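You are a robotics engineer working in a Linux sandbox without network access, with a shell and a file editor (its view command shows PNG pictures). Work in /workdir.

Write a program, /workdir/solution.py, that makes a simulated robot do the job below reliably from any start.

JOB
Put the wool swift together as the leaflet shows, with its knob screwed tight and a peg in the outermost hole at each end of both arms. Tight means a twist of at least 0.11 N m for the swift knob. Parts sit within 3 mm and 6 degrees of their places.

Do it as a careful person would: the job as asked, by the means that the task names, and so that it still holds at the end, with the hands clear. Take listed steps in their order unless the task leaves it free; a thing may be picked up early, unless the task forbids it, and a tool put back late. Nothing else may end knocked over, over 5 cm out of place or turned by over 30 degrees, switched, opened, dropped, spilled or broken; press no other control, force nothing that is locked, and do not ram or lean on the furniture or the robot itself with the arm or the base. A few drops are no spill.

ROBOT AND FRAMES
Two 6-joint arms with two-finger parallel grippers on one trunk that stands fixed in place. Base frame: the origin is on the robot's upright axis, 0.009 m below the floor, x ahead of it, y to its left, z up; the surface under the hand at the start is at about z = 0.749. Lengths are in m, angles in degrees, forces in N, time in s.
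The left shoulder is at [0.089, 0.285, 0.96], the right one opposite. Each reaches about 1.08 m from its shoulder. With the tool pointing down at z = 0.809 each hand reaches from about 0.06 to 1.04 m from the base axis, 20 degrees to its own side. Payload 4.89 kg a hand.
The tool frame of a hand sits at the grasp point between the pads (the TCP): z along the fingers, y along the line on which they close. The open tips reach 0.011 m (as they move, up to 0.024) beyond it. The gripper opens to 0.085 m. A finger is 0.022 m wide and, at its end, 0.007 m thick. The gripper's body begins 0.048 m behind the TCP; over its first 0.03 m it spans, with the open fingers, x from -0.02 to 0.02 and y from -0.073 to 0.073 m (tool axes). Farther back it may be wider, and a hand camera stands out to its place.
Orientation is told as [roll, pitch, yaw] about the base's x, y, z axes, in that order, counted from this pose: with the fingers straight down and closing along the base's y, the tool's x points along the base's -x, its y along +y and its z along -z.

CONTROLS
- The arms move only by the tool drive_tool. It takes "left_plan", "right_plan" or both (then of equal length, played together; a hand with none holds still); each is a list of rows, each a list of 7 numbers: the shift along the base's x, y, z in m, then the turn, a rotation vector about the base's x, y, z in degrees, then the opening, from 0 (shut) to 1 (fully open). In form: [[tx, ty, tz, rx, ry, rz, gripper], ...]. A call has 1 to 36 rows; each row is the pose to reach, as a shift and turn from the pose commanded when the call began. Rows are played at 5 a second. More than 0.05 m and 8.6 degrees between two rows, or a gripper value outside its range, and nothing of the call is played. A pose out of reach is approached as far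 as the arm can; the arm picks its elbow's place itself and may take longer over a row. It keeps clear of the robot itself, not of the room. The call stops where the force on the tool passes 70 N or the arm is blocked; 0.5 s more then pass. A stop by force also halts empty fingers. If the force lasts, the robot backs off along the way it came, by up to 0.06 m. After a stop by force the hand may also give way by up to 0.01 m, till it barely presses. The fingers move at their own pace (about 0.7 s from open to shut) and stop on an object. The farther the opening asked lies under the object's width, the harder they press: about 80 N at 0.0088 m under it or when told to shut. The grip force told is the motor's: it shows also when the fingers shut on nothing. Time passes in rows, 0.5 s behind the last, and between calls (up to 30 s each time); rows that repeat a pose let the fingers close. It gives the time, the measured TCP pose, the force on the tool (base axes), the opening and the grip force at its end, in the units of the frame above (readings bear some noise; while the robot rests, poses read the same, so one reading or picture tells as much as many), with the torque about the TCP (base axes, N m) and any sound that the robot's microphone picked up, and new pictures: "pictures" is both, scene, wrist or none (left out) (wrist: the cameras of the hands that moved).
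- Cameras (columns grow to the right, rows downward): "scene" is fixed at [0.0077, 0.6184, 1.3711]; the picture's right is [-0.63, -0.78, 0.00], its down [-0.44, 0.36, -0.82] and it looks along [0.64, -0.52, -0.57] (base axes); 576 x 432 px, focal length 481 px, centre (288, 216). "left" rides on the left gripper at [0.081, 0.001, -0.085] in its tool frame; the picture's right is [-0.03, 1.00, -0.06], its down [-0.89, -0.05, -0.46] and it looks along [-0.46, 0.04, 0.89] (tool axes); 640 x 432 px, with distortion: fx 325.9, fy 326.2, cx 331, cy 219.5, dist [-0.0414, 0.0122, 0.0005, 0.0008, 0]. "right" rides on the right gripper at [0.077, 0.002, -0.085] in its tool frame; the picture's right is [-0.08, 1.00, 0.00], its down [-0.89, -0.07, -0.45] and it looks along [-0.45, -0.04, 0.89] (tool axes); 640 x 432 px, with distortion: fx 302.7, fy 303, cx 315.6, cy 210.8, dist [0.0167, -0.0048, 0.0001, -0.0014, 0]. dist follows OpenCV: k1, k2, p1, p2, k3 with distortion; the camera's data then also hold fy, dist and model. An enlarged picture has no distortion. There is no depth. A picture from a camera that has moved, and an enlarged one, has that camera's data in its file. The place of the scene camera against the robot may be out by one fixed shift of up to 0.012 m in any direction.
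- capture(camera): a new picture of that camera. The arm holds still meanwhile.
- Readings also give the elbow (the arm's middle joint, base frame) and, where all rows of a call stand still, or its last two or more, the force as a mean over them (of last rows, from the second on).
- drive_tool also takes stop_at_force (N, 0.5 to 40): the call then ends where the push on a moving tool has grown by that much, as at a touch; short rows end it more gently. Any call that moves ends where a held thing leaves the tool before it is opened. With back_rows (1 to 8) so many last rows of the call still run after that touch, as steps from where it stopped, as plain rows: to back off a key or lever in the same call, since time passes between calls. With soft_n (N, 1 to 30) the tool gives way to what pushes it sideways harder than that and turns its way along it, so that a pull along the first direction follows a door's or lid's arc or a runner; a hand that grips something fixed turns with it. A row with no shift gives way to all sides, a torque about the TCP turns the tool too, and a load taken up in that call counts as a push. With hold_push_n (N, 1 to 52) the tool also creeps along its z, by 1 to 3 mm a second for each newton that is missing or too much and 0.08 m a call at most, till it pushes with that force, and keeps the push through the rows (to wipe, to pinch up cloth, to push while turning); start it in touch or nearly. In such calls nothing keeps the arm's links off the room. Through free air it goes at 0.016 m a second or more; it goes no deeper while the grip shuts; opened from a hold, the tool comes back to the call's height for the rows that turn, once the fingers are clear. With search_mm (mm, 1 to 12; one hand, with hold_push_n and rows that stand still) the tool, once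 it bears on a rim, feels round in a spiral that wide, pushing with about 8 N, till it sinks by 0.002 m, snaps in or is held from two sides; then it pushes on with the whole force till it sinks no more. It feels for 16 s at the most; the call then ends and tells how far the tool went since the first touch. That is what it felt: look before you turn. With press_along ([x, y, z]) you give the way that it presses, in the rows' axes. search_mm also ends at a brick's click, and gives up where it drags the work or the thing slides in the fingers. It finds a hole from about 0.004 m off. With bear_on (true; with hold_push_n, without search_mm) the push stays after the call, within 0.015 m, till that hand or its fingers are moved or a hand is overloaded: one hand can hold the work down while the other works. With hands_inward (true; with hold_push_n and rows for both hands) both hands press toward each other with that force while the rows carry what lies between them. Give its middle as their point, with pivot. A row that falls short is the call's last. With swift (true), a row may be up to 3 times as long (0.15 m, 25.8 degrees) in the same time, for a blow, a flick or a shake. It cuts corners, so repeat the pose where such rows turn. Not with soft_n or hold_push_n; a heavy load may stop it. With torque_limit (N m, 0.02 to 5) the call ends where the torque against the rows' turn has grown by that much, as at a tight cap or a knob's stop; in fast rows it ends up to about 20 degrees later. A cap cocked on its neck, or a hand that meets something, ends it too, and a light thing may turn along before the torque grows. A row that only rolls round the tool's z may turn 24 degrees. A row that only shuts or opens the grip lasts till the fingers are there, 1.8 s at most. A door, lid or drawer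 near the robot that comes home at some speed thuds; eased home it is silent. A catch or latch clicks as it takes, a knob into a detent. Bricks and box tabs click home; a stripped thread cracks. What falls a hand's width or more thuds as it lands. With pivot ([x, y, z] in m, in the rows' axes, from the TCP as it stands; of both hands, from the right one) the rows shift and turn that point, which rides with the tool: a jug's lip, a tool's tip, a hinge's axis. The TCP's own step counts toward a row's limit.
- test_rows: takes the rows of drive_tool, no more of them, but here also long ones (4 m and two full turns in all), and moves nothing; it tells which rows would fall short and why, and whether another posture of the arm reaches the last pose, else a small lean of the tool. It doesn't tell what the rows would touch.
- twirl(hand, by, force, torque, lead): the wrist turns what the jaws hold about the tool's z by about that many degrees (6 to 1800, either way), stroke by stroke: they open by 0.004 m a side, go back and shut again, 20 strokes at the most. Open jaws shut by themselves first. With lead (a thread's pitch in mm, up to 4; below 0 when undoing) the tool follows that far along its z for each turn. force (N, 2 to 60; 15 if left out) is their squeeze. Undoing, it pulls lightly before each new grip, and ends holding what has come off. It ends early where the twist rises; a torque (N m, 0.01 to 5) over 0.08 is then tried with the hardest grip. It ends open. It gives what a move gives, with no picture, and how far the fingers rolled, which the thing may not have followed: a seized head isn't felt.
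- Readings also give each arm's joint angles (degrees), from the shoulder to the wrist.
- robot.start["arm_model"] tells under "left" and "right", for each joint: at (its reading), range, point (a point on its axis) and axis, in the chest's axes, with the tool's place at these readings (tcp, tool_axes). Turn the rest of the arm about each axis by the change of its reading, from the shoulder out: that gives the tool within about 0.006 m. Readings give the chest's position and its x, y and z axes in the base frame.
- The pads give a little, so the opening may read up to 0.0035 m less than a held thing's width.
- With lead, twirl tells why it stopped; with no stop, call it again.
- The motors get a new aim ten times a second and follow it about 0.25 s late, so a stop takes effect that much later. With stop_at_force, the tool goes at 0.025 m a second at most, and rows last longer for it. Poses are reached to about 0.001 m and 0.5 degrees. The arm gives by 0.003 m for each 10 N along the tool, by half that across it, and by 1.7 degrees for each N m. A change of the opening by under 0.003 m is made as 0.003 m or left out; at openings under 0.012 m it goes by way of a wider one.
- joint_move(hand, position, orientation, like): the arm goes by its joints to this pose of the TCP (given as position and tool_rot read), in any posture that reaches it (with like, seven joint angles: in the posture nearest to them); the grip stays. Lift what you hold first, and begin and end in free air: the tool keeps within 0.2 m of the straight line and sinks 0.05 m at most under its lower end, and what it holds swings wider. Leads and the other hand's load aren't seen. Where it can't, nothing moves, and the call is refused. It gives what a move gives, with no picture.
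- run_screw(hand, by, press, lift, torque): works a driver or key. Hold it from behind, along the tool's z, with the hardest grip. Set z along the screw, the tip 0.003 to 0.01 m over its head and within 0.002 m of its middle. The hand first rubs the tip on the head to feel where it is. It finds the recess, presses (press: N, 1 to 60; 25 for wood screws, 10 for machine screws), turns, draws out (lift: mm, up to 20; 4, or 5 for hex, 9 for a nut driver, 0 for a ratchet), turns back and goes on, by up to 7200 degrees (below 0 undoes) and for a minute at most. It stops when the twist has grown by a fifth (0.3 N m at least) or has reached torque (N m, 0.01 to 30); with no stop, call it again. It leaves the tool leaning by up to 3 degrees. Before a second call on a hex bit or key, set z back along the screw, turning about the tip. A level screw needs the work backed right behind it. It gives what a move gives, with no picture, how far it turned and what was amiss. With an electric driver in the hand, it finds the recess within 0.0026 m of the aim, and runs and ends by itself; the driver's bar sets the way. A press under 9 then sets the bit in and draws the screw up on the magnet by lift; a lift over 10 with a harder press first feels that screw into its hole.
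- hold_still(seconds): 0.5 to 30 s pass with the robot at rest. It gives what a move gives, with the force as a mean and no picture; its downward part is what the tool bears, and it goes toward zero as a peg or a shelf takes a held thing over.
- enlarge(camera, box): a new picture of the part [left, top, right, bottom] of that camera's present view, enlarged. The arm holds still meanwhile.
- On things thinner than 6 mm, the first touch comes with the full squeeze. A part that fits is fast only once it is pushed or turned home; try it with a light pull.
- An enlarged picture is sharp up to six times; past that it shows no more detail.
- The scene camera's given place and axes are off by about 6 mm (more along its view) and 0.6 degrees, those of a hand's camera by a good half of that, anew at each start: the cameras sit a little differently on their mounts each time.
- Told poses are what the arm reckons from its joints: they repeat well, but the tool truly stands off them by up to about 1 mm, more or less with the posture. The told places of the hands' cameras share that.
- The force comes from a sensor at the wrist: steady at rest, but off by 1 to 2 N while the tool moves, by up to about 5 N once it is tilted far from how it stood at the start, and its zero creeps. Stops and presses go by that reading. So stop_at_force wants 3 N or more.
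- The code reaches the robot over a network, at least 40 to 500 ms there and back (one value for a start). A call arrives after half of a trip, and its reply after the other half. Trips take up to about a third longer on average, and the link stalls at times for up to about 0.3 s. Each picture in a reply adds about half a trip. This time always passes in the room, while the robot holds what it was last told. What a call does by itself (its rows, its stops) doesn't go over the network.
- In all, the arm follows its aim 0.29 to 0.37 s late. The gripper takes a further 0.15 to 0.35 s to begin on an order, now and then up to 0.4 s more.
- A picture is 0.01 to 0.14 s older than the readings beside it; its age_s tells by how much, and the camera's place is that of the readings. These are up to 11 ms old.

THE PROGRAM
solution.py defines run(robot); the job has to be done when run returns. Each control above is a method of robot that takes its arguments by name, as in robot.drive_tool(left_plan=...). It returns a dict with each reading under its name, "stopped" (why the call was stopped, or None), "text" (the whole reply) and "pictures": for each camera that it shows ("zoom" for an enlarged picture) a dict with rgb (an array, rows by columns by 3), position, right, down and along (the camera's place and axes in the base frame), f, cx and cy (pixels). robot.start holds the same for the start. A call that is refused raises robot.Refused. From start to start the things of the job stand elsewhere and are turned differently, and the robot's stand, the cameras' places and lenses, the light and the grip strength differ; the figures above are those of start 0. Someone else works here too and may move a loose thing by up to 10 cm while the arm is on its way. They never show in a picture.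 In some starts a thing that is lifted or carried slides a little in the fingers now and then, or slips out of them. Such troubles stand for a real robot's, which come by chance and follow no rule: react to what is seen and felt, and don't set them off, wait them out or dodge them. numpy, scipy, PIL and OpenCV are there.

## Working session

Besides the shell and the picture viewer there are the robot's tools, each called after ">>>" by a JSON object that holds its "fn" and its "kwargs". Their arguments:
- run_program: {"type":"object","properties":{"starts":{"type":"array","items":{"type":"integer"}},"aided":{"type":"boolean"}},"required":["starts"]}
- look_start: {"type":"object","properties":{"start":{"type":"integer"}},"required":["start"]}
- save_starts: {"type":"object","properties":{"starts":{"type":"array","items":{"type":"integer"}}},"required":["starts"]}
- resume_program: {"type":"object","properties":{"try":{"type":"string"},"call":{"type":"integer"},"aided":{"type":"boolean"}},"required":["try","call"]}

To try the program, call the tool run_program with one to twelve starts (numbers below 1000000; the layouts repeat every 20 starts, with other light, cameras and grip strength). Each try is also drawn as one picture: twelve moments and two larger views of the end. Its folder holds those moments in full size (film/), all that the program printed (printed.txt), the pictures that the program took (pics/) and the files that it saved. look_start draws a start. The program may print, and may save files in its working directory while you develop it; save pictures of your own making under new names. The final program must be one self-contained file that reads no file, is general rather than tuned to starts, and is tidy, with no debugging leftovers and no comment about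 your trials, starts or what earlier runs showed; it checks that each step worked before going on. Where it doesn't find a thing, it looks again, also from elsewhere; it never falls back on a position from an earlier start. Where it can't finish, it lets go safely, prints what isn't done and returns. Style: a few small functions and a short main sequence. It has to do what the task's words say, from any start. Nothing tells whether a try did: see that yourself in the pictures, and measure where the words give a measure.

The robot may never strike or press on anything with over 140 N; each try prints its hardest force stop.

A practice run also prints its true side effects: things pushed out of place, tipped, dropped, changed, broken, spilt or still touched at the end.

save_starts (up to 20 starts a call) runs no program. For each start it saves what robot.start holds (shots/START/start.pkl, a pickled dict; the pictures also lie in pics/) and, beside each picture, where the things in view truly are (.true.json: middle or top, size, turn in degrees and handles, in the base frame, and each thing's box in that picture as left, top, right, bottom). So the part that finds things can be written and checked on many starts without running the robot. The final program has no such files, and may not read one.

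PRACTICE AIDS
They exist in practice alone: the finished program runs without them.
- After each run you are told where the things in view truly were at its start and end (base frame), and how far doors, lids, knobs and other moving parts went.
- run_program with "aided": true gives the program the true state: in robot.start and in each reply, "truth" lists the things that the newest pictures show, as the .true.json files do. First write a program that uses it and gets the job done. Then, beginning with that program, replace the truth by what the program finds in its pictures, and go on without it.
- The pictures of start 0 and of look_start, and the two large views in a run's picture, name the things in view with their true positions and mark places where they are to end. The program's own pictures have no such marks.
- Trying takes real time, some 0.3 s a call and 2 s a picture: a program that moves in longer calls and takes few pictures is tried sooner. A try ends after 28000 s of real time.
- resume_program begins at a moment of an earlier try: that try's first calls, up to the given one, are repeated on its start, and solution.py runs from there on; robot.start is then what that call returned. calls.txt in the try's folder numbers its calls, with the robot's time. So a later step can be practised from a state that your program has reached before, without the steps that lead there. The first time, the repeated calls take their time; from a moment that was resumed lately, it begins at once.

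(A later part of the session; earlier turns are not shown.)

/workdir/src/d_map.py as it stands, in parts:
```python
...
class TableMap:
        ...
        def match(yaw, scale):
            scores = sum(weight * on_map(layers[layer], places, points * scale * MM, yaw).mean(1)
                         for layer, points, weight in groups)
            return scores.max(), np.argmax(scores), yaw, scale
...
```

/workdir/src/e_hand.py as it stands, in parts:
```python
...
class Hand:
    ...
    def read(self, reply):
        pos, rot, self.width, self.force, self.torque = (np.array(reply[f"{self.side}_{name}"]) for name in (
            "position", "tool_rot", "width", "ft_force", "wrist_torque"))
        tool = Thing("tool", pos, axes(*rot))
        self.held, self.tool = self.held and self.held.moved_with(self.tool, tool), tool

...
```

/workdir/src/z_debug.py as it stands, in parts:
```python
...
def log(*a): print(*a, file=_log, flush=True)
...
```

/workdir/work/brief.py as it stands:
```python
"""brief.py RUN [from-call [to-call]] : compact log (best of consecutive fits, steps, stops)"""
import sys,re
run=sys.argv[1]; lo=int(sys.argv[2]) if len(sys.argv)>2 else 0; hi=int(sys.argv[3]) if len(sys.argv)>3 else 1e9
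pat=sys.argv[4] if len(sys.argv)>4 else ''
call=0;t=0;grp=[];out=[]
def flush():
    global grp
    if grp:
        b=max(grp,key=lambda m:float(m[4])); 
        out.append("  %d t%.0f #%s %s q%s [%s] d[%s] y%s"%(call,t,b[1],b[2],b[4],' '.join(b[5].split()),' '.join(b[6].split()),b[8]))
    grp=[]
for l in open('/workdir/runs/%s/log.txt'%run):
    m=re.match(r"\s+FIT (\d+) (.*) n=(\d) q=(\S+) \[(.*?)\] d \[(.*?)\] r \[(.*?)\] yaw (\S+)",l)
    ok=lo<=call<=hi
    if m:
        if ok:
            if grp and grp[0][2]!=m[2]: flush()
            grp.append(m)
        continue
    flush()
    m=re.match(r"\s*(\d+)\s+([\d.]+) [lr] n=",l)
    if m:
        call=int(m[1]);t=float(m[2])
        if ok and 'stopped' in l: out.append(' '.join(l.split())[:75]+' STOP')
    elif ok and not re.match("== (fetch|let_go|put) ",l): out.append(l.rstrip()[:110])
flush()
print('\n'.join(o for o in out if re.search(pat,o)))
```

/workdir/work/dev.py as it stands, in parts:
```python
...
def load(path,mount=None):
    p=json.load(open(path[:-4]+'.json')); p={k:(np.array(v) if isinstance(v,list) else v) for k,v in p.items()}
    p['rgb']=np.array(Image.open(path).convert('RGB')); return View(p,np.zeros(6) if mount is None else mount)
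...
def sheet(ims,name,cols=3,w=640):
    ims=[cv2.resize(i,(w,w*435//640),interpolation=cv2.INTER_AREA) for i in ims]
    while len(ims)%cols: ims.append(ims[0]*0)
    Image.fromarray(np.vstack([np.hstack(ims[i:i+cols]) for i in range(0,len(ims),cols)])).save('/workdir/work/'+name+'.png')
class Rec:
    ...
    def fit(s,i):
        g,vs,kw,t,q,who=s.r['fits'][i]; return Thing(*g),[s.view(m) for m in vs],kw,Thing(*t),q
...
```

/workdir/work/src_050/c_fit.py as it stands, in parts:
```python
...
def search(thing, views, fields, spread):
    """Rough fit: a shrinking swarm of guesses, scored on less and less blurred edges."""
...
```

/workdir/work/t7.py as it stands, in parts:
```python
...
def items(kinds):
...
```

```bash
cd /workdir && grep -n "TRUTH swift arm" runs/051_start102/log.txt | tail -4; python work/brief.py 051_start102 0 9999 | grep -n -A28 "upper arm slipped" | head -44; ls runs/051_start102/film | tail -4
```

```text
194:      TRUTH swift arm [0.693, 0.269, 0.756] -93.0 0 [0.747, 0.764]
195:      TRUTH swift arm [0.624, 0.245, 0.756] -97.0 180 [0.747, 0.764]
344:      TRUTH swift arm [0.681, -0.143, 0.82] -11.0 2 [0.804, 0.837]
158:!! TROUBLE in add_part the upper arm slipped out of the fingers
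159-== survey -0.04 call 285
160-  MAP lower arm [ 0.6829 -0.1435  0.8275] yaw 169 score 0.71
161-  MAP upper arm [0.6487 0.247  0.7641] yaw 83 score 1.06
162-  MAP peg block [ 0.821  -0.3583  0.7716] yaw 60 score 1.24
163-  MAP washer [0.889  0.352  0.7523] yaw 4 score 0.66
164-  MAP knob [0.9271 0.162  0.7705] yaw 1 score 0.73
165-== add_part call 313
166-== locate upper arm upper arm call 313
167-  316 t608 #76 lower arm q0.04 [0.6405 0.2499 0.765] d[1.9 8.5 0.9] y83.1
168-  316 t608 #77 upper arm q0.10 [0.6475 0.2473 0.7631] d[0.2 1.3 -1.] y83.0
169-== salvage upper arm call 317
170-!! TROUBLE in salvage no upper arm was seen
171-== turn_arms 0 call 319
172-!! TROUBLE in locate no upper arm was seen
173-!! TROUBLE in add_part no upper arm was seen
174-== survey 0.02 call 321
175-  MAP lower arm [ 0.6844 -0.1459  0.8275] yaw 169 score 0.79
176-  MAP upper arm [ 0.8653 -0.2498  0.7641] yaw 61 score 0.39
177-  MAP peg block [ 0.8423 -0.371   0.7716] yaw 61 score 0.92
178-  MAP washer [0.889  0.352  0.7523] yaw 4 score 0.66
179-  MAP knob [0.9271 0.162  0.7705] yaw -3 score 0.72
180-== add_part call 349
181-== locate upper arm upper arm call 349
182-  352 t670 #78 lower arm q0.11 [0.8639 -0.2572 0.7639] d[-7.1 -2.3 -0.1] y61.8
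183-  352 t670 #79 upper arm q0.12 [0.8651 -0.2604 0.7638] d[-9.4 -5. -0.3] y61.1
184-== salvage upper arm call 353
185-!! TROUBLE in salvage no upper arm was seen
186-== turn_arms 40 call 355
08_729s.png
09_898s.png
10_1053s.png
11_1182s.png
```

```bash
cd /workdir && cat > work/t1.py <<'E'
exec(open('/workdir/work/dev.py').read())
R=Rec('051_start102'); g,vs,kw,t,q=R.fit(77)
ims=[v.rgb for v in vs]+[np.array(Image.open(f).convert('RGB')) for f in sorted(glob.glob('/workdir/runs/051_start102/film/*'))[-1:]]
sheet(ims,'o',3,560)
E
python work/t1.py; grep -B6 -A1 "left the tool" runs/051_start102/log.txt | grep -v TRUTH | cut -c1-170 | tail -8
```

```text
== fetch upper arm upper arm call 277
 278  538.2 l n=4 [0.6297 0.2907 0.9175] [0.1, 0.2, 82.8] w50.9 F [-0.1 -0.1 -0.3] Tz 0.0  
 279  544.1 l n=25 [0.6294 0.2905 0.8005] [-0.2, -0.4, 82.9] w50.9 F [ 0.  -0.7  0.2] Tz 0.01 {'stop_at_force': 5} 
  FIT 75 upper arm n=1 q=1.00 [0.6237 0.2444 0.7643] d [-0.4  0.1  0. ] r [ 0.  0. -0.] yaw 82.8 s 1.074
 281  546.9 l n=7 [0.6297 0.29   0.7746] [0.2, 0.2, 82.9] w50.9 F [ 0.2 -0.4 -0.1] Tz 0.02 {'stop_at_force': 5} 
 282  549.1 l n=4 [0.6297 0.29   0.7747] [0.2, 0.2, 82.9] w34.3 F [0.  0.  0.2] Tz 0.0  
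 283  551.5 l n=9 [0.6292 0.29   0.9465] [0.0, 0.2, 82.9] w0.0 F [ 0.2  0.  -0.3] Tz 0.0  stopped in row 8 (left hand): the held thing left the tool; the commanded pose i
!! TROUBLE in add_part the upper arm slipped out of the fingers
```

View /workdir/work/o.png

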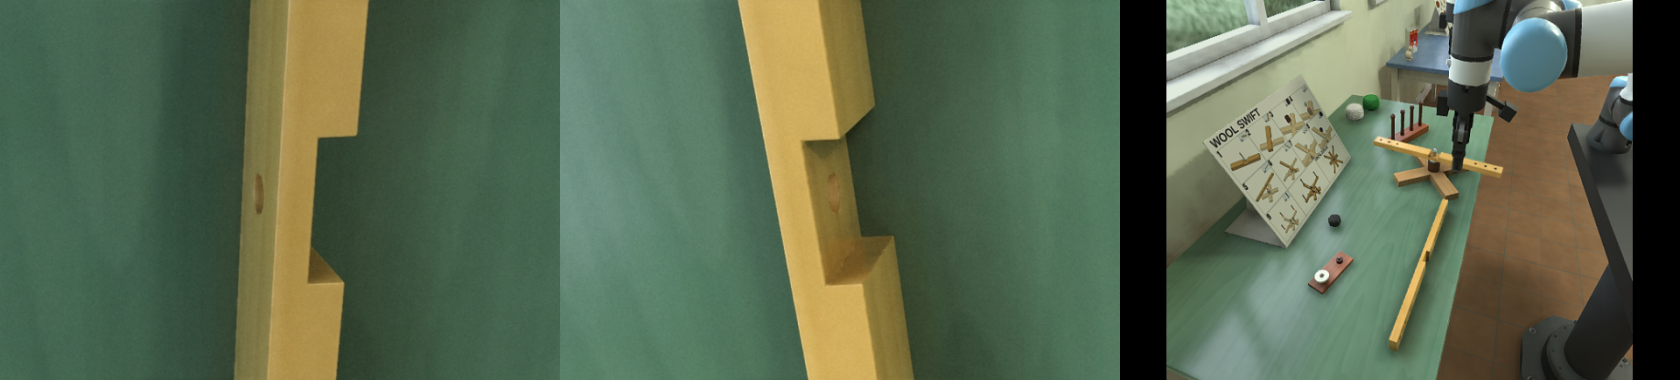

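```bash
cd /workdir && for r in 107 111; do echo "--- $r"; n=$(grep -B3 "^DROP" runs/051_start$r/log.txt | grep -oE "^ *[0-9]+ " | tail -1); python work/brief.py 051_start$r $n $((n+260)) 'washer|TROUBLE in (take|turn|fetch|add)|turn_arms|upper arm|spindle|take_|tip_' | grep -v "== locate\|== salvage\|in salvage\|in locate\|== find_fallen" | cut -c1-120 | head -52; done
```

```text
--- 107
DROP washer 6 [ 0.6723 -0.0285  0.9139]
!! TROUBLE in add_part the washer slipped out of the fingers
  MAP washer [ 0.973  -0.34    0.7471] yaw -4 score 0.08
  415 t790 #96 washer q0.03 [0.9774 -0.3475 0.7472] d[4.4 -7.5 0.1] y0.0
  419 t798 #124 washer q0.14 [0.9624 -0.3331 0.7501] d[-8.1 10.8 4.] y-147.4
  MAP fallen washer [ 0.9846 -0.3304  0.7672] yaw 8 score 0.29
  423 t810 #174 washer q0.15 [0.9707 -0.3213 0.7476] d[-0.2 -0. -0.2] y6.6
  MAP fallen washer [ 0.9502 -0.2812  0.7672] yaw 25 score 0.22
  427 t822 #182 washer q0.07 [0.9442 -0.2868 0.7555] d[6.9 6.1 -0.9] y175.4
  MAP fallen washer [ 0.9534 -0.2915  0.7672] yaw 20 score 0.22
  431 t834 #234 washer q0.14 [0.9468 -0.2981 0.7559] d[5.4 4. -9.1] y-160.0
== turn_arms 0 call 434
!! TROUBLE in add_part no washer was seen
  MAP washer [ 0.9549 -0.298   0.7471] yaw -1 score 0.08
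  467 t900 #253 washer q0.05 [0.9535 -0.3021 0.7633] d[-1.4 -4.1 0.1] y-0.7
  471 t908 #293 washer q0.20 [0.9496 -0.2988 0.7564] d[0. -0. 0.] y-179.2
  MAP fallen washer [ 0.9567 -0.3059  0.7672] yaw 4 score 0.32
  475 t919 #327 washer q0.15 [0.9487 -0.3106 0.7526] d[-5.6 -0.6 -11.8] y-143.5
  MAP fallen washer [ 0.9303 -0.2543  0.7672] yaw 39 score 0.25
  479 t932 #363 washer q0.10 [0.9348 -0.2642 0.7546] d[-3.5 7.6 5.1] y-20.2
  MAP fallen washer [ 0.9762 -0.3351  0.7672] yaw 73 score 0.23
  483 t944 #410 washer q0.20 [0.9636 -0.3271 0.7512] d[-0.1 -0.2 -0.] y-138.8
== turn_arms 40 call 486
  488 t962 #411 upper arm q0.86 [0.6559 -0.1333 0.818] d[3.9 -0.7 0.] y-92.7
      TRUTH swift washer [0.657, -0.128, 0.799] 88.0 0 [0.797, 0.802]
!! TROUBLE in add_part no washer was seen
  MAP washer [0.679  0.07   0.7471] yaw -2 score 0.66
  526 t1034 #413 washer q0.73 [0.6825 0.0688 0.7475] d[3.4 -1.2 0.4] y0.0
== turn_arms call 527
  529 t1042 #414 upper arm q0.86 [0.6602 -0.1327 0.818] d[4.5 1.4 0.] y-59.0
      TRUTH swift washer [0.657, -0.128, 0.799] 86.0 0 [0.797, 0.802]
      TRUTH swift spindle foot [0.657, -0.127, 0.789] 132.0 1 [0.742, 0.836]
      TRUTH swift washer [0.657, -0.128, 0.8] 85.0 1 [0.797, 0.803]
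!! TROUBLE in fetch the left hand met something on its way down
!! TROUBLE in add_part the left hand met something on its way down
      TRUTH swift washer [0.657, -0.127, 0.8] 86.0 2 [0.797, 0.803]
      TRUTH swift spindle foot [0.656, -0.128, 0.789] 132.0 0 [0.742, 0.836]
  MAP washer [0.681  0.07   0.7471] yaw 4 score 0.36
  572 t1133 #416 washer q0.95 [0.6821 0.0689 0.747] d[1.1 -1.1 -0.1] y0.0
== turn_arms call 573
  578 t1149 #417 upper arm q0.74 [0.6563 -0.1335 0.818] d[4. -0.7 0.] y-86.5
      TRUTH swift washer [0.657, -0.127, 0.8] 85.0 1 [0.797, 0.803]
!! TROUBLE in fetch the left hand met something on its way down
!! TROUBLE in add_part the left hand met something on its way down
      TRUTH swift spindle foot [0.657, -0.126, 0.79] 132.0 2 [0.742, 0.837]
      TRUTH swift washer [0.658, -0.127, 0.8] 85.0 2 [0.797, 0.803]
      TRUTH swift spindle foot [0.658, -0.126, 0.79] 132.0 2 [0.742, 0.837]
      TRUTH swift washer [0.658, -0.127, 0.801] 85.0 2 [0.798, 0.804]
      TRUTH swift washer [0.657, -0.127, 0.799] 85.0 0 [0.797, 0.802]
  MAP washer [0.685  0.068  0.7471] yaw 4 score 0.10
  621 t1234 #419 washer q0.95 [0.6822 0.0689 0.7476] d[-2.8 0.9 0.5] y0.0
== turn_arms call 622
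--- 111
DROP washer 7 [0.7296 0.0017 0.9228]
!! TROUBLE in add_part the washer slipped out of the fingers
  MAP washer [ 0.9869 -0.144   0.7529] yaw -4 score 0.17
  354 t765 #85 washer q0.17 [1.0002 -0.1523 0.7532] d[13.4 -8.3 0.3] y0.0
  358 t771 #95 washer q0.36 [1.0031 -0.1372 0.765] d[-12.6 1.1 12.1] y-153.8
  MAP fallen washer [ 0.9768 -0.242   0.7735] yaw -2 score 0.23
  362 t785 #159 washer q0.17 [0.9678 -0.2375 0.7589] d[-5.3 -10. -3.6] y65.6
  MAP fallen washer [ 0.9808 -0.1286  0.7735] yaw 146 score 0.22
  366 t799 #198 washer q0.31 [0.9932 -0.14 0.7712] d[7. -15.7 -8.8] y-153.3
  MAP fallen washer [ 0.9858 -0.5395  0.7735] yaw 52 score 0.24
  370 t814 #232 washer q0.29 [0.9808 -0.5418 0.762] d[-2.3 4.8 -5.2] y141.5
== turn_arms 0 call 373
!! TROUBLE in add_part no washer was seen
  MAP washer [ 0.9989 -0.174   0.7529] yaw 1 score 0.14
  405 t885 #242 washer q0.17 [1.0066 -0.1663 0.7695] d[7.9 7.5 0.1] y1.4
  409 t893 #264 washer q0.38 [1.0079 -0.1697 0.7605] d[-7. -4.1 3.4] y-177.6
  MAP fallen washer [ 0.9886 -0.5393  0.7735] yaw 51 score 0.23
  413 t909 #313 washer q0.32 [0.9848 -0.5285 0.7649] d[0.7 -10.1 -8.1] y-9.2
  MAP fallen washer [ 0.9816 -0.5326  0.7735] yaw 44 score 0.30
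  417 t924 #352 washer q0.35 [0.9853 -0.5272 0.7674] d[3.2 -6.3 -0.6] y167.2
  MAP fallen washer [ 0.9779 -0.5226  0.7735] yaw 34 score 0.28
  421 t938 #392 washer q0.35 [0.9836 -0.5134 0.7718] d[7.6 -8.8 3.7] y-176.6
== turn_arms 40 call 424
  427 t962 #400 upper arm q0.91 [0.6606 -0.0984 0.8257] d[4.9 0.3 0.] y-41.6
!! TROUBLE in add_part no washer was seen
  MAP washer [0.795  0.028  0.7529] yaw 0 score 0.50
  465 t1043 #402 washer q0.95 [0.7985 0.028 0.7525] d[3.4 -0. -0.3] y0.0
== turn_arms call 466
  468 t1050 #403 upper arm q0.78 [0.662 -0.0954 0.8257] d[5.2 0.6 0.] y-6.2
  476 t1076 #404 washer q0.14 [0.8003 0.0288 0.7525] d[1.6 1.3 0.] y-15.0
!! TROUBLE in fetch the washer was not seen where it should be
!! TROUBLE in add_part the washer was not seen where it should be
  MAP washer [0.795  0.024  0.7529] yaw 4 score 0.17
  510 t1143 #406 washer q0.94 [0.7983 0.028 0.7532] d[3.3 4. 0.3] y0.0
== turn_arms call 511
  514 t1157 #407 upper arm q0.92 [0.6599 -0.0989 0.8257] d[4.6 -1. 0.] y-36.5
      TRUTH swift spindle foot [0.657, -0.096, 0.796] -177.0 0 [0.748, 0.844]
      TRUTH swift washer [0.657, -0.096, 0.807] -146.0 4 [0.803, 0.811]
!! TROUBLE in fetch the right hand met something on its way down
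!! TROUBLE in add_part the right hand met something on its way down
      TRUTH swift spindle foot [0.657, -0.095, 0.796] -177.0 1 [0.748, 0.844]
      TRUTH swift washer [0.657, -0.096, 0.808] -146.0 5 [0.803, 0.812]
      TRUTH swift washer [0.657, -0.096, 0.806] -146.0 0 [0.804, 0.809]
  MAP washer [ 0.987  -0.15    0.7529] yaw 4 score 0.15
  557 t1252 #408 washer q0.17 [0.9867 -0.1445 0.7694] d[0.1 5.5 0.1] y3.9
  562 t1263 #442 washer q0.35 [1.0011 -0.1479 0.7665] d[2.3 -1.1 11.6] y5.2
  MAP fallen washer [ 0.9723 -0.1885  0.7735] yaw 116 score 0.21
  566 t1277 #487 washer q0.26 [0.9854 -0.1738 0.7727] d[-0.1 -0.2 -0.3] y147.1
  MAP fallen washer [ 0.9769 -0.2482  0.7735] yaw 171 score 0.17
  570 t1291 #506 washer q0.14 [0.9697 -0.2373 0.759] d[-10.5 -2.8 5.3] y-68.9
  MAP fallen washer [ 0.983  -0.2359  0.7735] yaw 170 score 0.15
  574 t1304 #565 washer q0.15 [0.9715 -0.2338 0.7586] d[0.1 -0.1 0.] y108.4
```

```bash
cd /workdir && for r in 106 110 125 103; do echo "--- $r"; n=$(grep -B3 "^DROP" runs/051_start$r/log.txt | grep -oE "^ *[0-9]+ " | tail -1); python work/brief.py 051_start$r $n 9999 'DROP|SOUND|TROUBLE in (take|turn|fetch|tip|put|salv)|== turn_arms|upper arm q|MAP lower|== take_|== tip_|== put_in|== set_peg|TRUTH swift arm.* (0|1|2|3|4|5) \[' | cut -c1-100 | uniq | head -48; done
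```

```text
--- 106
DROP peg 0 [ 0.8416 -0.0791  1.0433]
  MAP lower arm [ 0.6321 -0.0217  0.818 ] yaw 93 score 0.92
== set_peg 0 call 568
== turn_arms call 576
== set_peg 1 call 611
== turn_arms call 616
== set_peg 2 call 667
== turn_arms call 672
== set_peg 3 call 705
== turn_arms call 710
      TRUTH swift arm [0.635, -0.022, 0.811] 93.0 0 [0.802, 0.82]
== set_peg 4 call 744
!! TROUBLE in salvage no peg was seen
== turn_arms 0 call 761
  MAP lower arm [ 0.6321 -0.0217  0.818 ] yaw 93 score 0.90
== set_peg 4 call 805
!! TROUBLE in salvage no peg was seen
== turn_arms 40 call 844
  849 t1661 #410 upper arm q0.26 [0.6315 -0.0219 0.8178] d[0.1 -2.1 0.] y-176.7
!! TROUBLE in turn_arms the upper arm was not seen where it should be
  MAP lower arm [ 0.6321 -0.0217  0.818 ] yaw 93 score 0.91
== set_peg 4 call 895
!! TROUBLE in salvage no peg was seen
== turn_arms 20 call 936
  939 t1850 #506 upper arm q0.28 [0.6314 -0.0219 0.8178] d[0.2 -2. 0.] y-176.8
!! TROUBLE in turn_arms the upper arm was not seen where it should be
  MAP lower arm [ 0.6341 -0.0216  0.818 ] yaw 93 score 0.90
== set_peg 4 call 985
!! TROUBLE in salvage no peg was seen
== turn_arms -20 call 1024
  1029 t2034 #602 upper arm q0.24 [0.6315 -0.022 0.8178] d[0.1 -2. 0.] y-176.7
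!! TROUBLE in turn_arms the upper arm was not seen where it should be
  MAP lower arm [ 0.6342 -0.0236  0.818 ] yaw 93 score 0.93
== set_peg 4 call 1075
!! TROUBLE in salvage no peg was seen
== turn_arms -40 call 1114
  1119 t2224 #698 upper arm q0.27 [0.6315 -0.022 0.8178] d[0.1 -2. 0.] y-176.6
!! TROUBLE in turn_arms the upper arm was not seen where it should be
  MAP lower arm [ 0.6341 -0.0216  0.818 ] yaw 93 score 0.90
== set_peg 4 call 1165
!! TROUBLE in salvage no peg was seen
== turn_arms 0 call 1206
  MAP lower arm [ 0.6341 -0.0216  0.818 ] yaw 93 score 0.91
== set_peg 4 call 1250
!! TROUBLE in salvage no peg was seen
== turn_arms 40 call 1289
  1294 t2581 #889 upper arm q0.24 [0.6316 -0.022 0.8178] d[-0. -1.9 0.] y-176.6
!! TROUBLE in turn_arms the upper arm was not seen where it should be
--- 110
DROP peg 6 [ 0.6653 -0.0662  1.0388]
  MAP lower arm [ 0.6679 -0.1263  0.8088] yaw 86 score 0.89
== set_peg 1 call 688
== turn_arms call 703
== set_peg 2 call 734
== turn_arms call 739
== set_peg 3 call 800
== turn_arms call 805
      TRUTH swift arm [0.669, -0.128, 0.801] 176.0 0 [0.792, 0.809]
      TRUTH swift arm [0.669, -0.128, 0.801] 176.0 0 [0.792, 0.81]
== set_peg 4 call 838
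!! TROUBLE in salvage no peg was seen
== turn_arms 0 call 856
  MAP lower arm [ 0.6657 -0.1302  0.8088] yaw 86 score 0.87
== set_peg 4 call 901
!! TROUBLE in salvage no peg was seen
== turn_arms 40 call 940
  942 t1822 #455 upper arm q0.43 [0.6692 -0.13 0.8091] d[0.2 3.9 0.] y-93.9
      TRUTH swift arm [0.669, -0.13, 0.801] -152.0 0 [0.793, 0.809]
   SOUND thud, thud, thud
      TRUTH swift arm [0.669, -0.13, 0.801] -146.0 0 [0.793, 0.809]
  MAP lower arm [ 0.669  -0.1291  0.8088] yaw 34 score 0.71
== set_peg 0 call 1028
== take_fallen right peg 0 call 1050
== tip_over right 90 right call 1054
== take_fallen right peg 35 call 1065
== put_in_block right call 1069
!! TROUBLE in put the right hand did not get where it should
!! TROUBLE in put_in_block the right hand did not get where it should
!! TROUBLE in salvage the right hand did not get where it should
== turn_arms 20 call 1089
  1092 t2128 #602 upper arm q0.38 [0.6669 -0.1271 0.8091] d[-1.2 2.6 0.] y-55.4
      TRUTH swift arm [0.668, -0.131, 0.801] -157.0 0 [0.793, 0.809]
      TRUTH swift arm [0.668, -0.131, 0.801] -160.0 0 [0.793, 0.809]
  MAP lower arm [ 0.6634 -0.1287  0.8088] yaw 108 score 0.72
== set_peg 0 call 1127
== take_fallen right peg 0 call 1147
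== tip_over right 90 right call 1151
== take_fallen right peg 35 call 1161
== put_in_block right call 1165
!! TROUBLE in put the right hand did not get where it should
!! TROUBLE in put_in_block the right hand did not get where it should
!! TROUBLE in salvage the right hand did not get where it should
!! TROUBLE in put the right hand did not get where it should
== turn_arms -20 call 1177
  1180 t2314 #670 upper arm q0.29 [0.667 -0.1291 0.8091] d[0.1 1.8 0.] y-71.5
!! TROUBLE in turn_arms the upper arm was not seen where it should be
  MAP lower arm [ 0.6634 -0.1287  0.8088] yaw 108 score 0.74
--- 125
DROP peg 5 [ 0.586  -0.045   1.0119]
  MAP lower arm [ 0.6024 -0.1195  0.804 ] yaw 50 score 0.97
== set_peg 3 call 655
== turn_arms call 678
      TRUTH swift arm [0.604, -0.12, 0.797] -129.0 0 [0.789, 0.804]
      TRUTH swift arm [0.604, -0.12, 0.797] -130.0 0 [0.788, 0.806]
== set_peg 4 call 711
== take_fallen right peg 0 call 720
!! TROUBLE in take_fallen the fingers did not close on the peg
!! TROUBLE in salvage the fingers did not close on the peg
== turn_arms 0 call 726
  MAP lower arm [ 0.6024 -0.1195  0.804 ] yaw 51 score 0.97
== set_peg 4 call 770
!! TROUBLE in salvage no peg was seen
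== turn_arms 40 call 807
  809 t1612 #425 upper arm q0.49 [0.6029 -0.1196 0.8038] d[0.4 0.5 0.] y-39.6
      TRUTH swift arm [0.605, -0.119, 0.797] -99.0 0 [0.788, 0.806]
      TRUTH swift arm [0.605, -0.119, 0.797] -93.0 0 [0.788, 0.806]
  MAP lower arm [ 0.6023 -0.1194  0.804 ] yaw 88 score 0.79
== set_peg 4 call 858
== take_fallen right peg 0 call 885
!! TROUBLE in take_fallen the fingers did not close on the peg
!! TROUBLE in salvage the fingers did not close on the peg
== turn_arms 20 call 892
  895 t1810 #507 upper arm q0.54 [0.6033 -0.1189 0.8038] d[0.9 0.8 0.] y-1.6
      TRUTH swift arm [0.603, -0.12, 0.797] -102.0 0 [0.788, 0.805]
      TRUTH swift arm [0.603, -0.12, 0.797] -105.0 0 [0.788, 0.805]
  MAP lower arm [ 0.5999 -0.1209  0.804 ] yaw 75 score 0.83
== set_peg 4 call 944
== take_fallen right peg 0 call 971
!! TROUBLE in take_fallen the fingers did not close on the peg
!! TROUBLE in salvage the fingers did not close on the peg
== turn_arms -20 call 978
  981 t2003 #589 upper arm q0.53 [0.6043 -0.1205 0.8038] d[2.2 -0.4 0.] y-15.7
      TRUTH swift arm [0.603, -0.12, 0.797] -139.0 0 [0.788, 0.806]
      TRUTH swift arm [0.603, -0.12, 0.797] -146.0 0 [0.788, 0.805]
      TRUTH swift arm [0.603, -0.12, 0.797] -146.0 0 [0.788, 0.806]
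  MAP lower arm [ 0.5994 -0.1204  0.804 ] yaw 123 score 0.86
== set_peg 4 call 1030
== take_fallen right peg 0 call 1057
!! TROUBLE in take_fallen the fingers did not close on the peg
!! TROUBLE in salvage the fingers did not close on the peg
== turn_arms -40 call 1064
  1067 t2202 #671 upper arm q0.46 [0.6022 -0.1196 0.8038] d[-0.1 -0. 0.] y-57.0
      TRUTH swift arm [0.601, -0.121, 0.797] -163.0 0 [0.789, 0.805]
   SOUND thud
      TRUTH swift arm [0.601, -0.122, 0.797] -165.0 0 [0.789, 0.804]
  MAP lower arm [ 0.5978 -0.1217  0.804 ] yaw 104 score 0.80
--- 103
DROP peg 5 [ 0.6409 -0.3568  1.0408]
  MAP lower arm [ 0.6078 -0.198   0.8189] yaw 121 score 0.90
== set_peg 3 call 943
== turn_arms call 965
  967 t1878 #912 upper arm q0.46 [0.6094 -0.1991 0.8189] d[0.2 -0.3 0.] y31.4
      TRUTH swift arm [0.61, -0.198, 0.811] 122.0 0 [0.803, 0.819]
      TRUTH swift arm [0.61, -0.198, 0.811] 122.0 0 [0.802, 0.819]
== set_peg 4 call 1010
== take_fallen right peg 0 call 1019
== tip_over right 90 right call 1024
== take_fallen right peg 35 call 1034
== put_in_block right call 1038
!! TROUBLE in put_in_block the peg slipped out of the fingers
!! TROUBLE in salvage the peg slipped out of the fingers
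== turn_arms -40 call 1041
  1044 t2037 #967 upper arm q0.55 [0.6047 -0.2021 0.8189] d[-5.4 -0. 0.] y33.3
      TRUTH swift arm [0.611, -0.199, 0.811] 90.0 0 [0.802, 0.819]
      TRUTH swift arm [0.611, -0.199, 0.811] 83.0 0 [0.802, 0.819]
  MAP lower arm [ 0.6106 -0.1977  0.8189] yaw 84 score 0.82
== set_peg 4 call 1091
== take_fallen right peg 0 call 1121
== tip_over right 90 right call 1126
!! TROUBLE in tip_over the peg slipped out of the fingers
!! TROUBLE in salvage the peg slipped out of the fingers
== turn_arms 0 call 1129
  1131 t2214 #1056 upper arm q0.38 [0.6085 -0.1994 0.8189] d[-0.5 -0.5 0.] y-7.5
      TRUTH swift arm [0.609, -0.195, 0.811] 113.0 0 [0.802, 0.819]
   SOUND thud, thud, thud
      TRUTH swift arm [0.609, -0.195, 0.811] 120.0 0 [0.802, 0.819]
  MAP lower arm [ 0.6058 -0.1947  0.8189] yaw 120 score 0.85
== set_peg 0 call 1210
== turn_arms call 1215
  1217 t2362 #1127 upper arm q0.54 [0.6045 -0.1984 0.8189] d[-3.6 2.8 0.] y31.2
      TRUTH swift arm [0.609, -0.195, 0.811] 123.0 0 [0.802, 0.819]
!! TROUBLE in fetch the peg was not seen where it should be
  MAP lower arm [ 0.6066 -0.1966  0.8189] yaw 123 score 0.90
== set_peg 0 call 1256
== take_fallen right peg 0 call 1280
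== tip_over right 90 right call 1284
== take_fallen right peg 35 call 1293
== put_in_block right call 1297
== turn_arms call 1319
      TRUTH swift arm [0.609, -0.195, 0.811] 123.0 0 [0.802, 0.82]
== set_peg 1 call 1352
!! TROUBLE in salvage no peg was seen
== turn_arms 40 call 1367
  1369 t2645 #1258 upper arm q0.58 [0.6046 -0.1987 0.8189] d[-3.6 2.8 0.] y34.2
      TRUTH swift arm [0.609, -0.196, 0.811] 162.0 0 [0.802, 0.819]
```

```bash
cd /workdir && cat > work/seg.py <<'E'
import sys,re
run,lo,hi=sys.argv[1],int(sys.argv[2]),int(sys.argv[3]); pat=sys.argv[4] if len(sys.argv)>4 else ''
c=0
for l in open('/workdir/runs/%s/log.txt'%run):
    m=re.match(r"\s*(\d+)\s+([\d.]+) [lr] n=",l)
    if m: c=int(m[1])
    q=re.search(r' q=([\d.]+)',l)
    if lo<=c<=hi and re.search(pat,l) and not(q and float(q[1])<0.45): print(' '.join(l.split()).replace("{'stop_at_force': 5}",'sf')[:150])
E
python work/seg.py 051_start125 719 724; echo; python work/seg.py 051_start110 1069 1078 ' n=[0-9]+ \[|TROUBLE';  grep -h "TRUTH swift peg \[" runs/051_start125/log.txt | tail -30 | awk '$8>30' | head -3; echo; python work/seg.py 051_start103 1033 1039; python work/seg.py 051_start103 1120 1127
```

```text
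719 1414.8 r n=6 [0.7237 0.1746 0.9363] [-0.1, -0.1, 28.8] w30.4 F [ 0.4 1. -0.1] Tz 0.01
FIT 326 peg n=2 q=0.47 [0.8393 0.2069 0.7399] d [-1.6 6.4 0.1] r [ 3.7 1.3 -0. ] yaw -96.4 s 0.926
FIT 329 peg n=2 q=0.49 [0.8395 0.2069 0.7396] d [-0.3 0.2 -0. ] r [-0.1 -0.2 0. ] yaw -96.7 s 0.926
== stand_up right peg call 720
== take_fallen right peg 0 call 720
721 1420.3 r n=9 [0.7819 0.1032 0.9369] [0.2, 0.0, 86.2] w30.4 F [-0.1 1.1 0.2] Tz -0.01
722 1428.3 r n=36 [0.8039 0.1191 0.7719] [-0.1, 0.2, 85.7] w30.4 F [0. 0.9 0.7] Tz 0.02 sf
723 1431.8 r n=13 [0.8052 0.1189 0.7641] [-0.4, 0.3, 86.1] w30.4 F [-1.1 0.2 5.3] Tz 0.02 sf
TRUTH washer rest [0.853, 0.155, 0.744] -97.0 0 [0.734, 0.754]
724 1434.0 r n=4 [0.8051 0.1191 0.7612] [0.1, 0.1, 86.1] w0.0 F [0.6 1. 0.1] Tz 0.02
!! TROUBLE in take_fallen the fingers did not close on the peg
!! TROUBLE in stand_up the fingers did not close on the peg
!! TROUBLE in salvage the fingers did not close on the peg
== let_go call 724

1069 2076.7 r n=4 [ 0.5879 -0.5656 0.76 ] [-0.3, -35.2, 60.1] w13.7 F [-0.7 1. 0.9] Tz -0.08
1070 2079.5 r n=10 [ 0.5881 -0.5651 0.9639] [-0.3, -35.2, 60.1] w13.7 F [-1.2 1. 0.6] Tz -0.12
1071 2082.9 r n=13 [ 0.7113 -0.5599 0.9628] [-0.3, 0.0, -16.0] w13.7 F [-0.4 1.1 0.7] Tz 0.01
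1073 2085.4 r n=6 [ 0.7616 -0.3906 0.9633] [0.3, 0.2, -16.1] w13.7 F [-0.2 1.4 0.7] Tz 0.01
1075 2088.1 r n=9 [ 0.7611 -0.4651 0.9626] [0.2, 42.1, -15.5] w13.7 F [-0.3 2.3 1.2] Tz 0.2
1076 2089.7 r n=19 [ 0.759 -0.4677 0.9481] [0.1, 43.7, -15.7] w13.7 F [-0.6 2.9 1.2] Tz 0.24 sf
!! TROUBLE in put the right hand did not get where it should
!! TROUBLE in set_down the right hand did not get where it should
!! TROUBLE in put_in_block the right hand did not get where it should
!! TROUBLE in stand_up the right hand did not get where it should
!! TROUBLE in salvage the right hand did not get where it should
1077 2091.2 l n=4 [0.4199 0.5994 1.0793] [0.2, -0.1, -0.1] w49.3 F [-0.4 0.8 0.3] Tz 0.0
1078 2092.2 r n=2 [ 0.7576 -0.4677 0.9543] [0.1, 43.7, -15.6] w13.7 F [-0.4 2.9 0.7] Tz 0.23
      TRUTH swift peg [0.246, 0.218, 0.002] 78.0 89 [-0.009, 0.013]
      TRUTH swift peg [0.786, -0.115, 0.742] -167.0 89 [0.73, 0.753]
      TRUTH swift peg [0.783, -0.116, 0.742] -170.0 89 [0.73, 0.753]

1033 2002.7 r n=6 [0.4947 0.1648 0.9578] [0.0, 0.1, 35.6] w31.9 F [ 1. -1.7 0.2] Tz 0.02
FIT 961 peg n=2 q=0.49 [0.5869 0.0558 0.7645] d [-11.7 5.1 -1.4] r [-1.6 -6.2 -0. ] yaw 135.6 s 0.995
FIT 963 peg n=2 q=0.58 [0.5895 0.0573 0.7527] d [0.7 2.3 0.6] r [ 0.5 0.7 -0. ] yaw 135.2 s 0.995
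FIT 966 peg n=2 q=0.60 [0.5896 0.0573 0.7526] d [-0.1 -0. 0. ] r [ 0. -0.1 0. ] yaw 135.2 s 0.995
== take_fallen right peg 35 call 1034
1035 2009.2 r n=16 [0.5753 0.0719 0.958 ] [-0.2, -35.1, 135.6] w31.9 F [ 0.7 -0.1 -1. ] Tz 0.08
1036 2017.1 r n=36 [0.575 0.0714 0.7841] [-0.2, -35.1, 135.5] w31.9 F [ 0.8 -0.2 -0.1] Tz 0.08 sf
1037 2018.9 r n=5 [0.5743 0.0719 0.7721] [0.4, -35.1, 135.7] w31.9 F [ 1.1 -1.2 -0.2] Tz 0.05 sf
TRUTH swift peg [0.55, 0.095, 0.752] 45.0 89 [0.74, 0.763]
1038 2021.3 r n=4 [0.5743 0.0719 0.7721] [0.4, -35.1, 135.7] w13.3 F [ 1.1 -0.9 -0.4] Tz 0.06
== put_in_block right call 1038
TRUTH swift peg [0.566, 0.108, 0.752] -130.0 89 [0.74, 0.765]
1039 2023.3 r n=12 [0.5746 0.072 0.9281] [0.4, -35.0, 135.7] w0.0 F [ 0.8 -0.7 -0.5] Tz 0.05 stopped in row 7 (right hand): the held thing left the to
!! TROUBLE in put_in_block the peg slipped out of the fingers
!! TROUBLE in stand_up the peg slipped out of the fingers
!! TROUBLE in salvage the peg slipped out of the fingers
== let_go call 1039
TRUTH swift peg [0.569, 0.111, 0.752] -131.0 89 [0.741, 0.763]
1120 2180.8 r n=6 [0.5119 0.1767 0.9574] [-0.1, 0.3, 36.1] w50.8 F [ 1.1 -1.4 -0.2] Tz 0.01
FIT 1051 peg n=2 q=0.58 [0.6096 0.0751 0.7529] d [ 1. -0.5 1.8] r [-0.7 0.5 0. ] yaw 139.7 s 0.995
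FIT 1055 peg n=2 q=0.61 [0.6096 0.0751 0.7529] d [0. 0. 0.] r [-0.1 0.3 -0. ] yaw 139.5 s 0.995
== stand_up right peg call 1121
== take_fallen right peg 0 call 1121
1122 2186.7 r n=12 [0.5985 0.0774 0.9583] [0.2, 0.0, -41.3] w31.9 F [ 1.1 -1.1 0.1] Tz 0.02
1123 2194.7 r n=36 [0.5992 0.0777 0.7827] [0.2, -0.1, -40.7] w31.9 F [ 0.7 -0.8 -0.2] Tz 0.04 sf
1124 2195.6 r n=1 [0.5991 0.0777 0.7827] [0.2, 0.0, -40.7] w31.9 F [ 0.8 -0.9 0.4] Tz 0.04 sf
1125 2197.6 r n=6 [0.599 0.0777 0.7705] [-0.3, -0.1, -40.7] w31.9 F [ 0.8 -0.8 -0.1] Tz 0.03 sf
TRUTH swift peg [0.567, 0.109, 0.752] -134.0 89 [0.741, 0.763]
1126 2199.8 r n=4 [0.599 0.0777 0.7706] [-0.3, -0.1, -40.7] w16.4 F [ 1. -1.1 0.2] Tz 0.02
== tip_over right 90 right call 1126
TRUTH swift peg [0.563, 0.108, 0.752] -131.0 89 [0.743, 0.761]
1127 2202.2 r n=12 [0.5992 0.0781 0.9584] [-0.2, -0.1, -40.7] w0.0 F [ 1. -1.5 0.1] Tz 0.01 stopped in row 8 (right hand): the held thing left the too
!! TROUBLE in tip_over the peg slipped out of the fingers
!! TROUBLE in stand_up the peg slipped out of the fingers
!! TROUBLE in salvage the peg slipped out of the fingers
== let_go call 1127
```

```bash
cd /workdir && n=$(grep -B3 "^DROP" runs/051_start105/log.txt | grep -oE "^ *[0-9]+ " | tail -1); python work/seg.py 051_start105 $((n+28)) $((n+62)) 'MAP.*washer|FIT|^==|sf|TRUTH swift washer|TROUBLE in [tf]' | head -40; python work/brief.py 051_start104 0 9999 | grep -B32 "in put the cross foot" | cut -c1-130 | awk 'NR<14 || NR>28'
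```

```text
MAP washer [ 0.983 -0.202 0.7392] yaw -4 score 0.26
== add_part call 341
== locate washer washer call 341
== salvage washer call 345
== find_fallen right fallen washer call 345
FIT 99 washer n=2 q=0.50 [ 0.9722 -0.2007 0.7374] d [ -1.8 -5.9 -15.8] r [-11. -14.9 0. ] yaw -150.6 s 0.926
FIT 116 washer n=2 q=0.62 [ 0.9719 -0.2007 0.7371] d [-0.1 -0.1 -0.4] r [-1.6 -0.4 -0. ] yaw -150.3 s 0.926
== stand_up right washer call 349
== take_fallen right washer 0 call 349
!! TROUBLE in take_fallen the right hand met something on its way down
== let_go call 353
== turn_arms 0 call 355
== let_go call 355
== survey 0.02 call 357
      TRUTH swift knob [0.672, 0.136, 0.746] 74.0 0 [0.735, 0.757]
235 463.1 r n=36 [0.5639 0.0228 0.837 ] [0.1, -19.6, 50.1] w44.8 F [0.7 0.6 STOP
      TRUTH swift cross foot [0.6, 0.067, 0.808] 50.0 160 [0.753, 0.864]
      TRUTH swift knob [0.672, 0.135, 0.746] 74.0 0 [0.735, 0.757]
236 464.4 r n=29 [0.564 0.023 0.8368] [0.1, -19.8, 50.1] w44.8 F [0.7 0.7 1 STOP
      TRUTH swift cross foot [0.599, 0.067, 0.853] 50.0 160 [0.797, 0.909]
      TRUTH swift knob [0.671, 0.135, 0.746] 74.0 0 [0.735, 0.757]
      TRUTH swift cross foot [0.6, 0.068, 0.853] 51.0 159 [0.796, 0.909]
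  238 t467 #79 cross foot q0.29 [0.5518 0.0095 0.8944] d[12.7 -0. 15.8] y50.6
      TRUTH swift cross foot [0.6, 0.068, 0.835] 50.0 159 [0.779, 0.892]
      TRUTH swift cross foot [0.601, 0.069, 0.808] 50.0 160 [0.752, 0.863]
      TRUTH swift knob [0.671, 0.134, 0.746] 74.0 0 [0.735, 0.757]
243 475.6 r n=36 [0.5645 0.0249 0.836 ] [0.2, -19.6, 50.0] w44.8 F [1.2 0.7 STOP
      TRUTH swift knob [0.669, 0.132, 0.746] 74.0 0 [0.735, 0.757]
254 492.7 r n=29 [0.5649 0.0236 0.8359] [0.1, -19.8, 50.6] w44.8 F [0.8 1.7 STOP
      TRUTH swift cross foot [0.6, 0.067, 0.853] 50.0 159 [0.796, 0.91]
      TRUTH swift knob [0.668, 0.132, 0.746] 74.0 0 [0.735, 0.757]
!! TROUBLE in put the cross foot did not go down to its place
```

```bash
cd /workdir && grep -n "== fetch cross\|== put cross" runs/051_start104/log.txt; python - <<'E'
import re
L=open('/workdir/runs/051_start104/log.txt').read().split('\n')
i=[k for k,l in enumerate(L) if l.startswith('== put cross')]
j=[k for k,l in enumerate(L) if 'in put the cross' in l][0]
i=max(k for k in i if k<j)
for l in [l for l in L[i-16:i+34] if 'knob' not in l and 'spindle foot' not in l]: print(' '.join(l.split()).replace("{'stop_at_force': 5}",'sf')[:130])
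E
```

```text
189:== fetch cross foot cross foot call 159
562:== fetch cross foot cross foot call 347Traceback (most recent call last):
  File "<stdin>", line 5, in <module>
ValueError: max() iterable argument is empty
```

```bash
cd /workdir && sed -n 189,250p runs/051_start104/log.txt | grep -v "knob\|TRUTH swift spindle" | sed "s/{'stop_at_force': 5}/sf/; s/  */ /g" | cut -c1-130 | head -48
```

```text
== fetch cross foot cross foot call 159
 160 337.4 r n=3 [ 0.507 -0.2447 0.898 ] [0.1, 0.1, -82.4] w61.2 F [-0.7 -0.3 0. ] Tz 0.01 
 TRUTH swift cross foot [0.519, -0.297, 0.745] -82.0 180 [0.735, 0.755]
 TRUTH swift spacer [0.62, 0.207, 0.752] -53.0 0 [0.735, 0.769]
 TRUTH swift arm [0.531, 0.359, 0.743] -90.0 0 [0.735, 0.751]
 TRUTH swift arm [0.656, 0.424, 0.743] -77.0 180 [0.735, 0.751]
 TRUTH swift washer [0.79, 0.384, 0.753] 18.0 0 [0.751, 0.756]
 TRUTH swift washer [0.804, 0.324, 0.753] -151.0 0 [0.751, 0.756]
 TRUTH swift peg [0.717, -0.153, 0.798] 159.0 0 [0.743, 0.854]
 TRUTH swift peg [0.685, -0.193, 0.798] 5.0 0 [0.743, 0.854]
 TRUTH swift peg [0.654, -0.234, 0.798] 99.0 0 [0.743, 0.854]
 TRUTH swift peg [0.623, -0.274, 0.798] -140.0 0 [0.743, 0.854]
 TRUTH swift peg block [0.67, -0.213, 0.746] -128.0 0 [0.735, 0.758]
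 161 342.8 r n=23 [ 0.508 -0.2443 0.7903] [-0.3, -0.4, -82.0] w61.2 F [-0.3 0. 0.7] Tz 0.01 sf 
 FIT 48 cross foot n=1 q=0.53 [ 0.5057 -0.2013 0.7543] d [0.7 4.5 0. ] r [ 0. 0. -0.] yaw -82.0 s 1.016
 163 345.5 r n=7 [ 0.5112 -0.2448 0.7615] [0.1, -0.2, -82.0] w61.2 F [-0.4 -0.5 1.1] Tz 0.02 sf 
 164 347.6 r n=4 [ 0.5113 -0.2448 0.7616] [0.1, 0.1, -82.0] w44.8 F [-0.5 0. 0.3] Tz -0.02 
 TRUTH swift cross foot [0.519, -0.297, 0.919] -82.0 180 [0.909, 0.93]
 165 350.0 r n=8 [ 0.5113 -0.2447 0.9363] [0.0, 0.2, -82.0] w44.8 F [-0.8 -1. -1.5] Tz -0.02 
 TRUTH swift cross foot [0.636, 0.02, 0.919] 50.0 180 [0.908, 0.93]
 TRUTH wool swift leaflet [1.008, 0.094, 0.878] -90.0 0 [0.735, 1.022]
 166 354.7 r n=19 [ 0.6026 -0.0205 0.9353] [-0.2, -0.2, 50.1] w44.8 F [ 0.3 -0.4 -1.2] Tz -0.01 
 TRUTH swift cross foot [0.548, 0.094, 0.919] 51.0 180 [0.908, 0.93]
 168 356.7 r n=4 [0.5144 0.0527 0.9361] [0.4, 0.2, 50.5] w44.8 F [ 0.6 -0.5 -0.6] Tz 0.0 
 FIT 49 spindle n=2 q=0.84 [ 0.5446 -0.0008 0.8281] d [-0.1 0.1 0. ] r [0. 0. 0.] yaw -39.7 s 1.016
== put right cross foot 0.8280968212482653 call 169
 TRUTH swift cross foot [0.607, 0.073, 0.919] 50.0 180 [0.909, 0.93]
 TRUTH washer rest [0.797, 0.354, 0.745] -77.0 0 [0.735, 0.756]
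 170 358.7 r n=3 [0.5735 0.0328 0.9363] [-0.2, 0.0, 50.0] w44.8 F [-0.4 -0.5 -0.7] Tz 0.0 
 TRUTH swift cross foot [0.605, 0.074, 0.868] 51.0 180 [0.858, 0.879]
 171 362.0 r n=12 [0.5722 0.0333 0.8855] [-0.1, 0.2, 50.5] w44.8 F [-0.1 -0.4 -1. ] Tz 0.01 sf 
 FIT 50 cross foot n=1 q=0.51 [ 0.5447 -0.0004 0.8782] d [ 0.4 -0.2 -0.1] r [-0. -0. 0.] yaw 50.5 s 1.016
 FIT 51 cross foot n=1 q=0.50 [0.5493 0.0052 0.8781] d [ 7.6 -0.2 -0.1] r [-0. 0.3 0.1] yaw 50.5 s 1.016
 FIT 52 cross foot n=1 q=0.52 [0.5505 0.0066 0.878 ] d [ 9.4 -0.2 9.8] r [-0. 0.2 0.1] yaw 50.6 s 1.016
 FIT 53 cross foot n=1 q=0.49 [0.5465 0.0018 0.8777] d [ 3.2 -0.2 19.5] r [-0. -0.5 0. ] yaw 50.5 s 1.016
 TRUTH swift cross foot [0.605, 0.074, 0.851] 51.0 180 [0.84, 0.861]
 173 364.5 r n=5 [0.5722 0.0331 0.8677] [0.3, 0.1, 50.5] w44.8 F [ 0.1 -0.6 -0.5] Tz 0.0 sf 
 TRUTH swift cross foot [0.605, 0.073, 0.851] 51.0 180 [0.84, 0.861]
 174 366.2 r n=4 [0.5722 0.032 0.8676] [0.3, 0.1, 50.5] w44.8 F [ 0.6 -0.3 -1.6] Tz 0.0 
 175 367.8 r n=4 [0.5713 0.0328 0.8677] [0.3, 0.1, 50.5] w44.8 F [ 0. 0.4 -0.4] Tz 0.02 
 TRUTH swift cross foot [0.606, 0.074, 0.851] 51.0 180 [0.841, 0.862]
 176 369.5 r n=4 [0.5726 0.0325 0.8681] [0.3, 0.1, 50.5] w44.8 F [ 0.6 -0.8 -1.2] Tz -0.01 
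 TRUTH swift cross foot [0.606, 0.073, 0.851] 51.0 180 [0.841, 0.862]
 177 371.1 r n=4 [0.5725 0.0323 0.8681] [0.3, 0.1, 50.5] w44.8 F [ 0.5 0.2 -0.7] Tz -0.02 
 178 372.8 r n=4 [0.5721 0.0333 0.8676] [0.3, 0.1, 50.5] w44.8 F [ 1.1 -1.2 -1. ] Tz -0.01 
 TRUTH swift cross foot [0.605, 0.074, 0.851] 51.0 180 [0.841, 0.861]
 179 374.4 r n=4 [0.5722 0.0332 0.868 ] [0.3, 0.1, 50.5] w44.8 F [ 0.7 -0.1 -0.6] Tz 0.0 
 180 375.5 r n=1 [0.5722 0.0332 0.8679] [0.3, 0.1, 50.5] w44.8 F [ 0.6 -0.2 -0.7] Tz -0.01 
```

```bash
cd /workdir && cat > work/t1.py <<'E'
import glob,pickle,collections,numpy as np
D=collections.defaultdict(list)
for d in sorted(glob.glob('/workdir/runs/04[0189]*')+glob.glob('/workdir/runs/05*')):
    try: r=pickle.load(open(d+'/rec.pkl','rb'))
    except Exception: continue
    for i,(g,vs,kw,t,q,who) in enumerate(r['fits']):
        if tuple(kw.get('shift',()))==(2,2,0) and len(vs)==1 and g[1][2]<0.79+(g[0] in('peg','knob'))*0.2: D[g[0]].append((round(q,2),d[14:].replace('start',''),i))
for k,v in D.items(): v.sort(); print(k,len(v),'median',v[len(v)//2][0],[(float(a),b,c) for a,b,c in v[:9]])
E
python work/t1.py
```

```text
cross foot 114 median 1.0 [(0.09, '041_101', 47), (0.09, '050_130', 41), (0.11, '040_5036', 40), (0.11, '049_113', 35), (0.17, '049_5024', 48), (0.29, '041_108', 34), (0.53, '051_104', 48), (0.73, '049_121', 28), (0.81, '040_5058', 32)]
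spindle foot 86 median 0.82 [(0.5, '051_109', 36), (0.56, '049_121', 33), (0.7, '041_110', 29), (0.71, '041_108', 52), (0.71, '050_128', 38), (0.72, '040_5014', 22), (0.73, '040_5058', 44), (0.73, '049_118', 37), (0.75, '050_124', 38)]
spacer 91 median 0.91 [(0.0, '050_126', 55), (0.01, '048_118', 53), (0.04, '048_115', 48), (0.04, '051_107', 27), (0.78, '050_101', 62), (0.79, '049_101', 42), (0.81, '049_121', 42), (0.83, '048_101', 50), (0.83, '051_105', 38)]
washer 168 median 0.91 [(0.14, '051_111', 404), (0.72, '041_108', 104), (0.75, '049_121', 64), (0.8, '051_106', 87), (0.84, '049_116', 53), (0.84, '051_108', 87), (0.85, '041_105', 73), (0.85, '041_106', 86), (0.85, '050_126', 66)]
lower arm 90 median 0.77 [(0.67, '049_107', 71), (0.73, '040_5001', 71), (0.73, '040_5016', 28), (0.73, '041_101', 90), (0.73, '041_110', 64), (0.73, '048_113', 58), (0.74, '040_5020', 54), (0.74, '048_121', 71), (0.74, '048_122', 58)]
upper arm 83 median 1.0 [(0.97, '041_100', 64), (0.97, '048_122', 66), (0.97, '049_113', 75), (0.97, '049_114', 66), (0.98, '040_5014', 60), (0.99, '041_104', 79), (0.99, '041_107', 86), (0.99, '041_109', 26), (0.99, '048_120', 60)]
knob 153 median 0.77 [(0.02, '041_109', 94), (0.03, '049_112', 99), (0.09, '040_5058', 106), (0.64, '051_103', 739), (0.65, '041_103', 86), (0.66, '048_101', 103), (0.67, '048_113', 82), (0.67, '049_101', 95), (0.68, '040_5024', 101)]
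peg 392 median 0.9 [(0.05, '051_125', 743), (0.15, '051_103', 1128), (0.26, '051_125', 817), (0.56, '048_101', 318), (0.77, '049_113', 103), (0.78, '050_129', 104), (0.8, '040_5014', 85), (0.8, '040_5014', 111), (0.8, '049_113', 135)]
```

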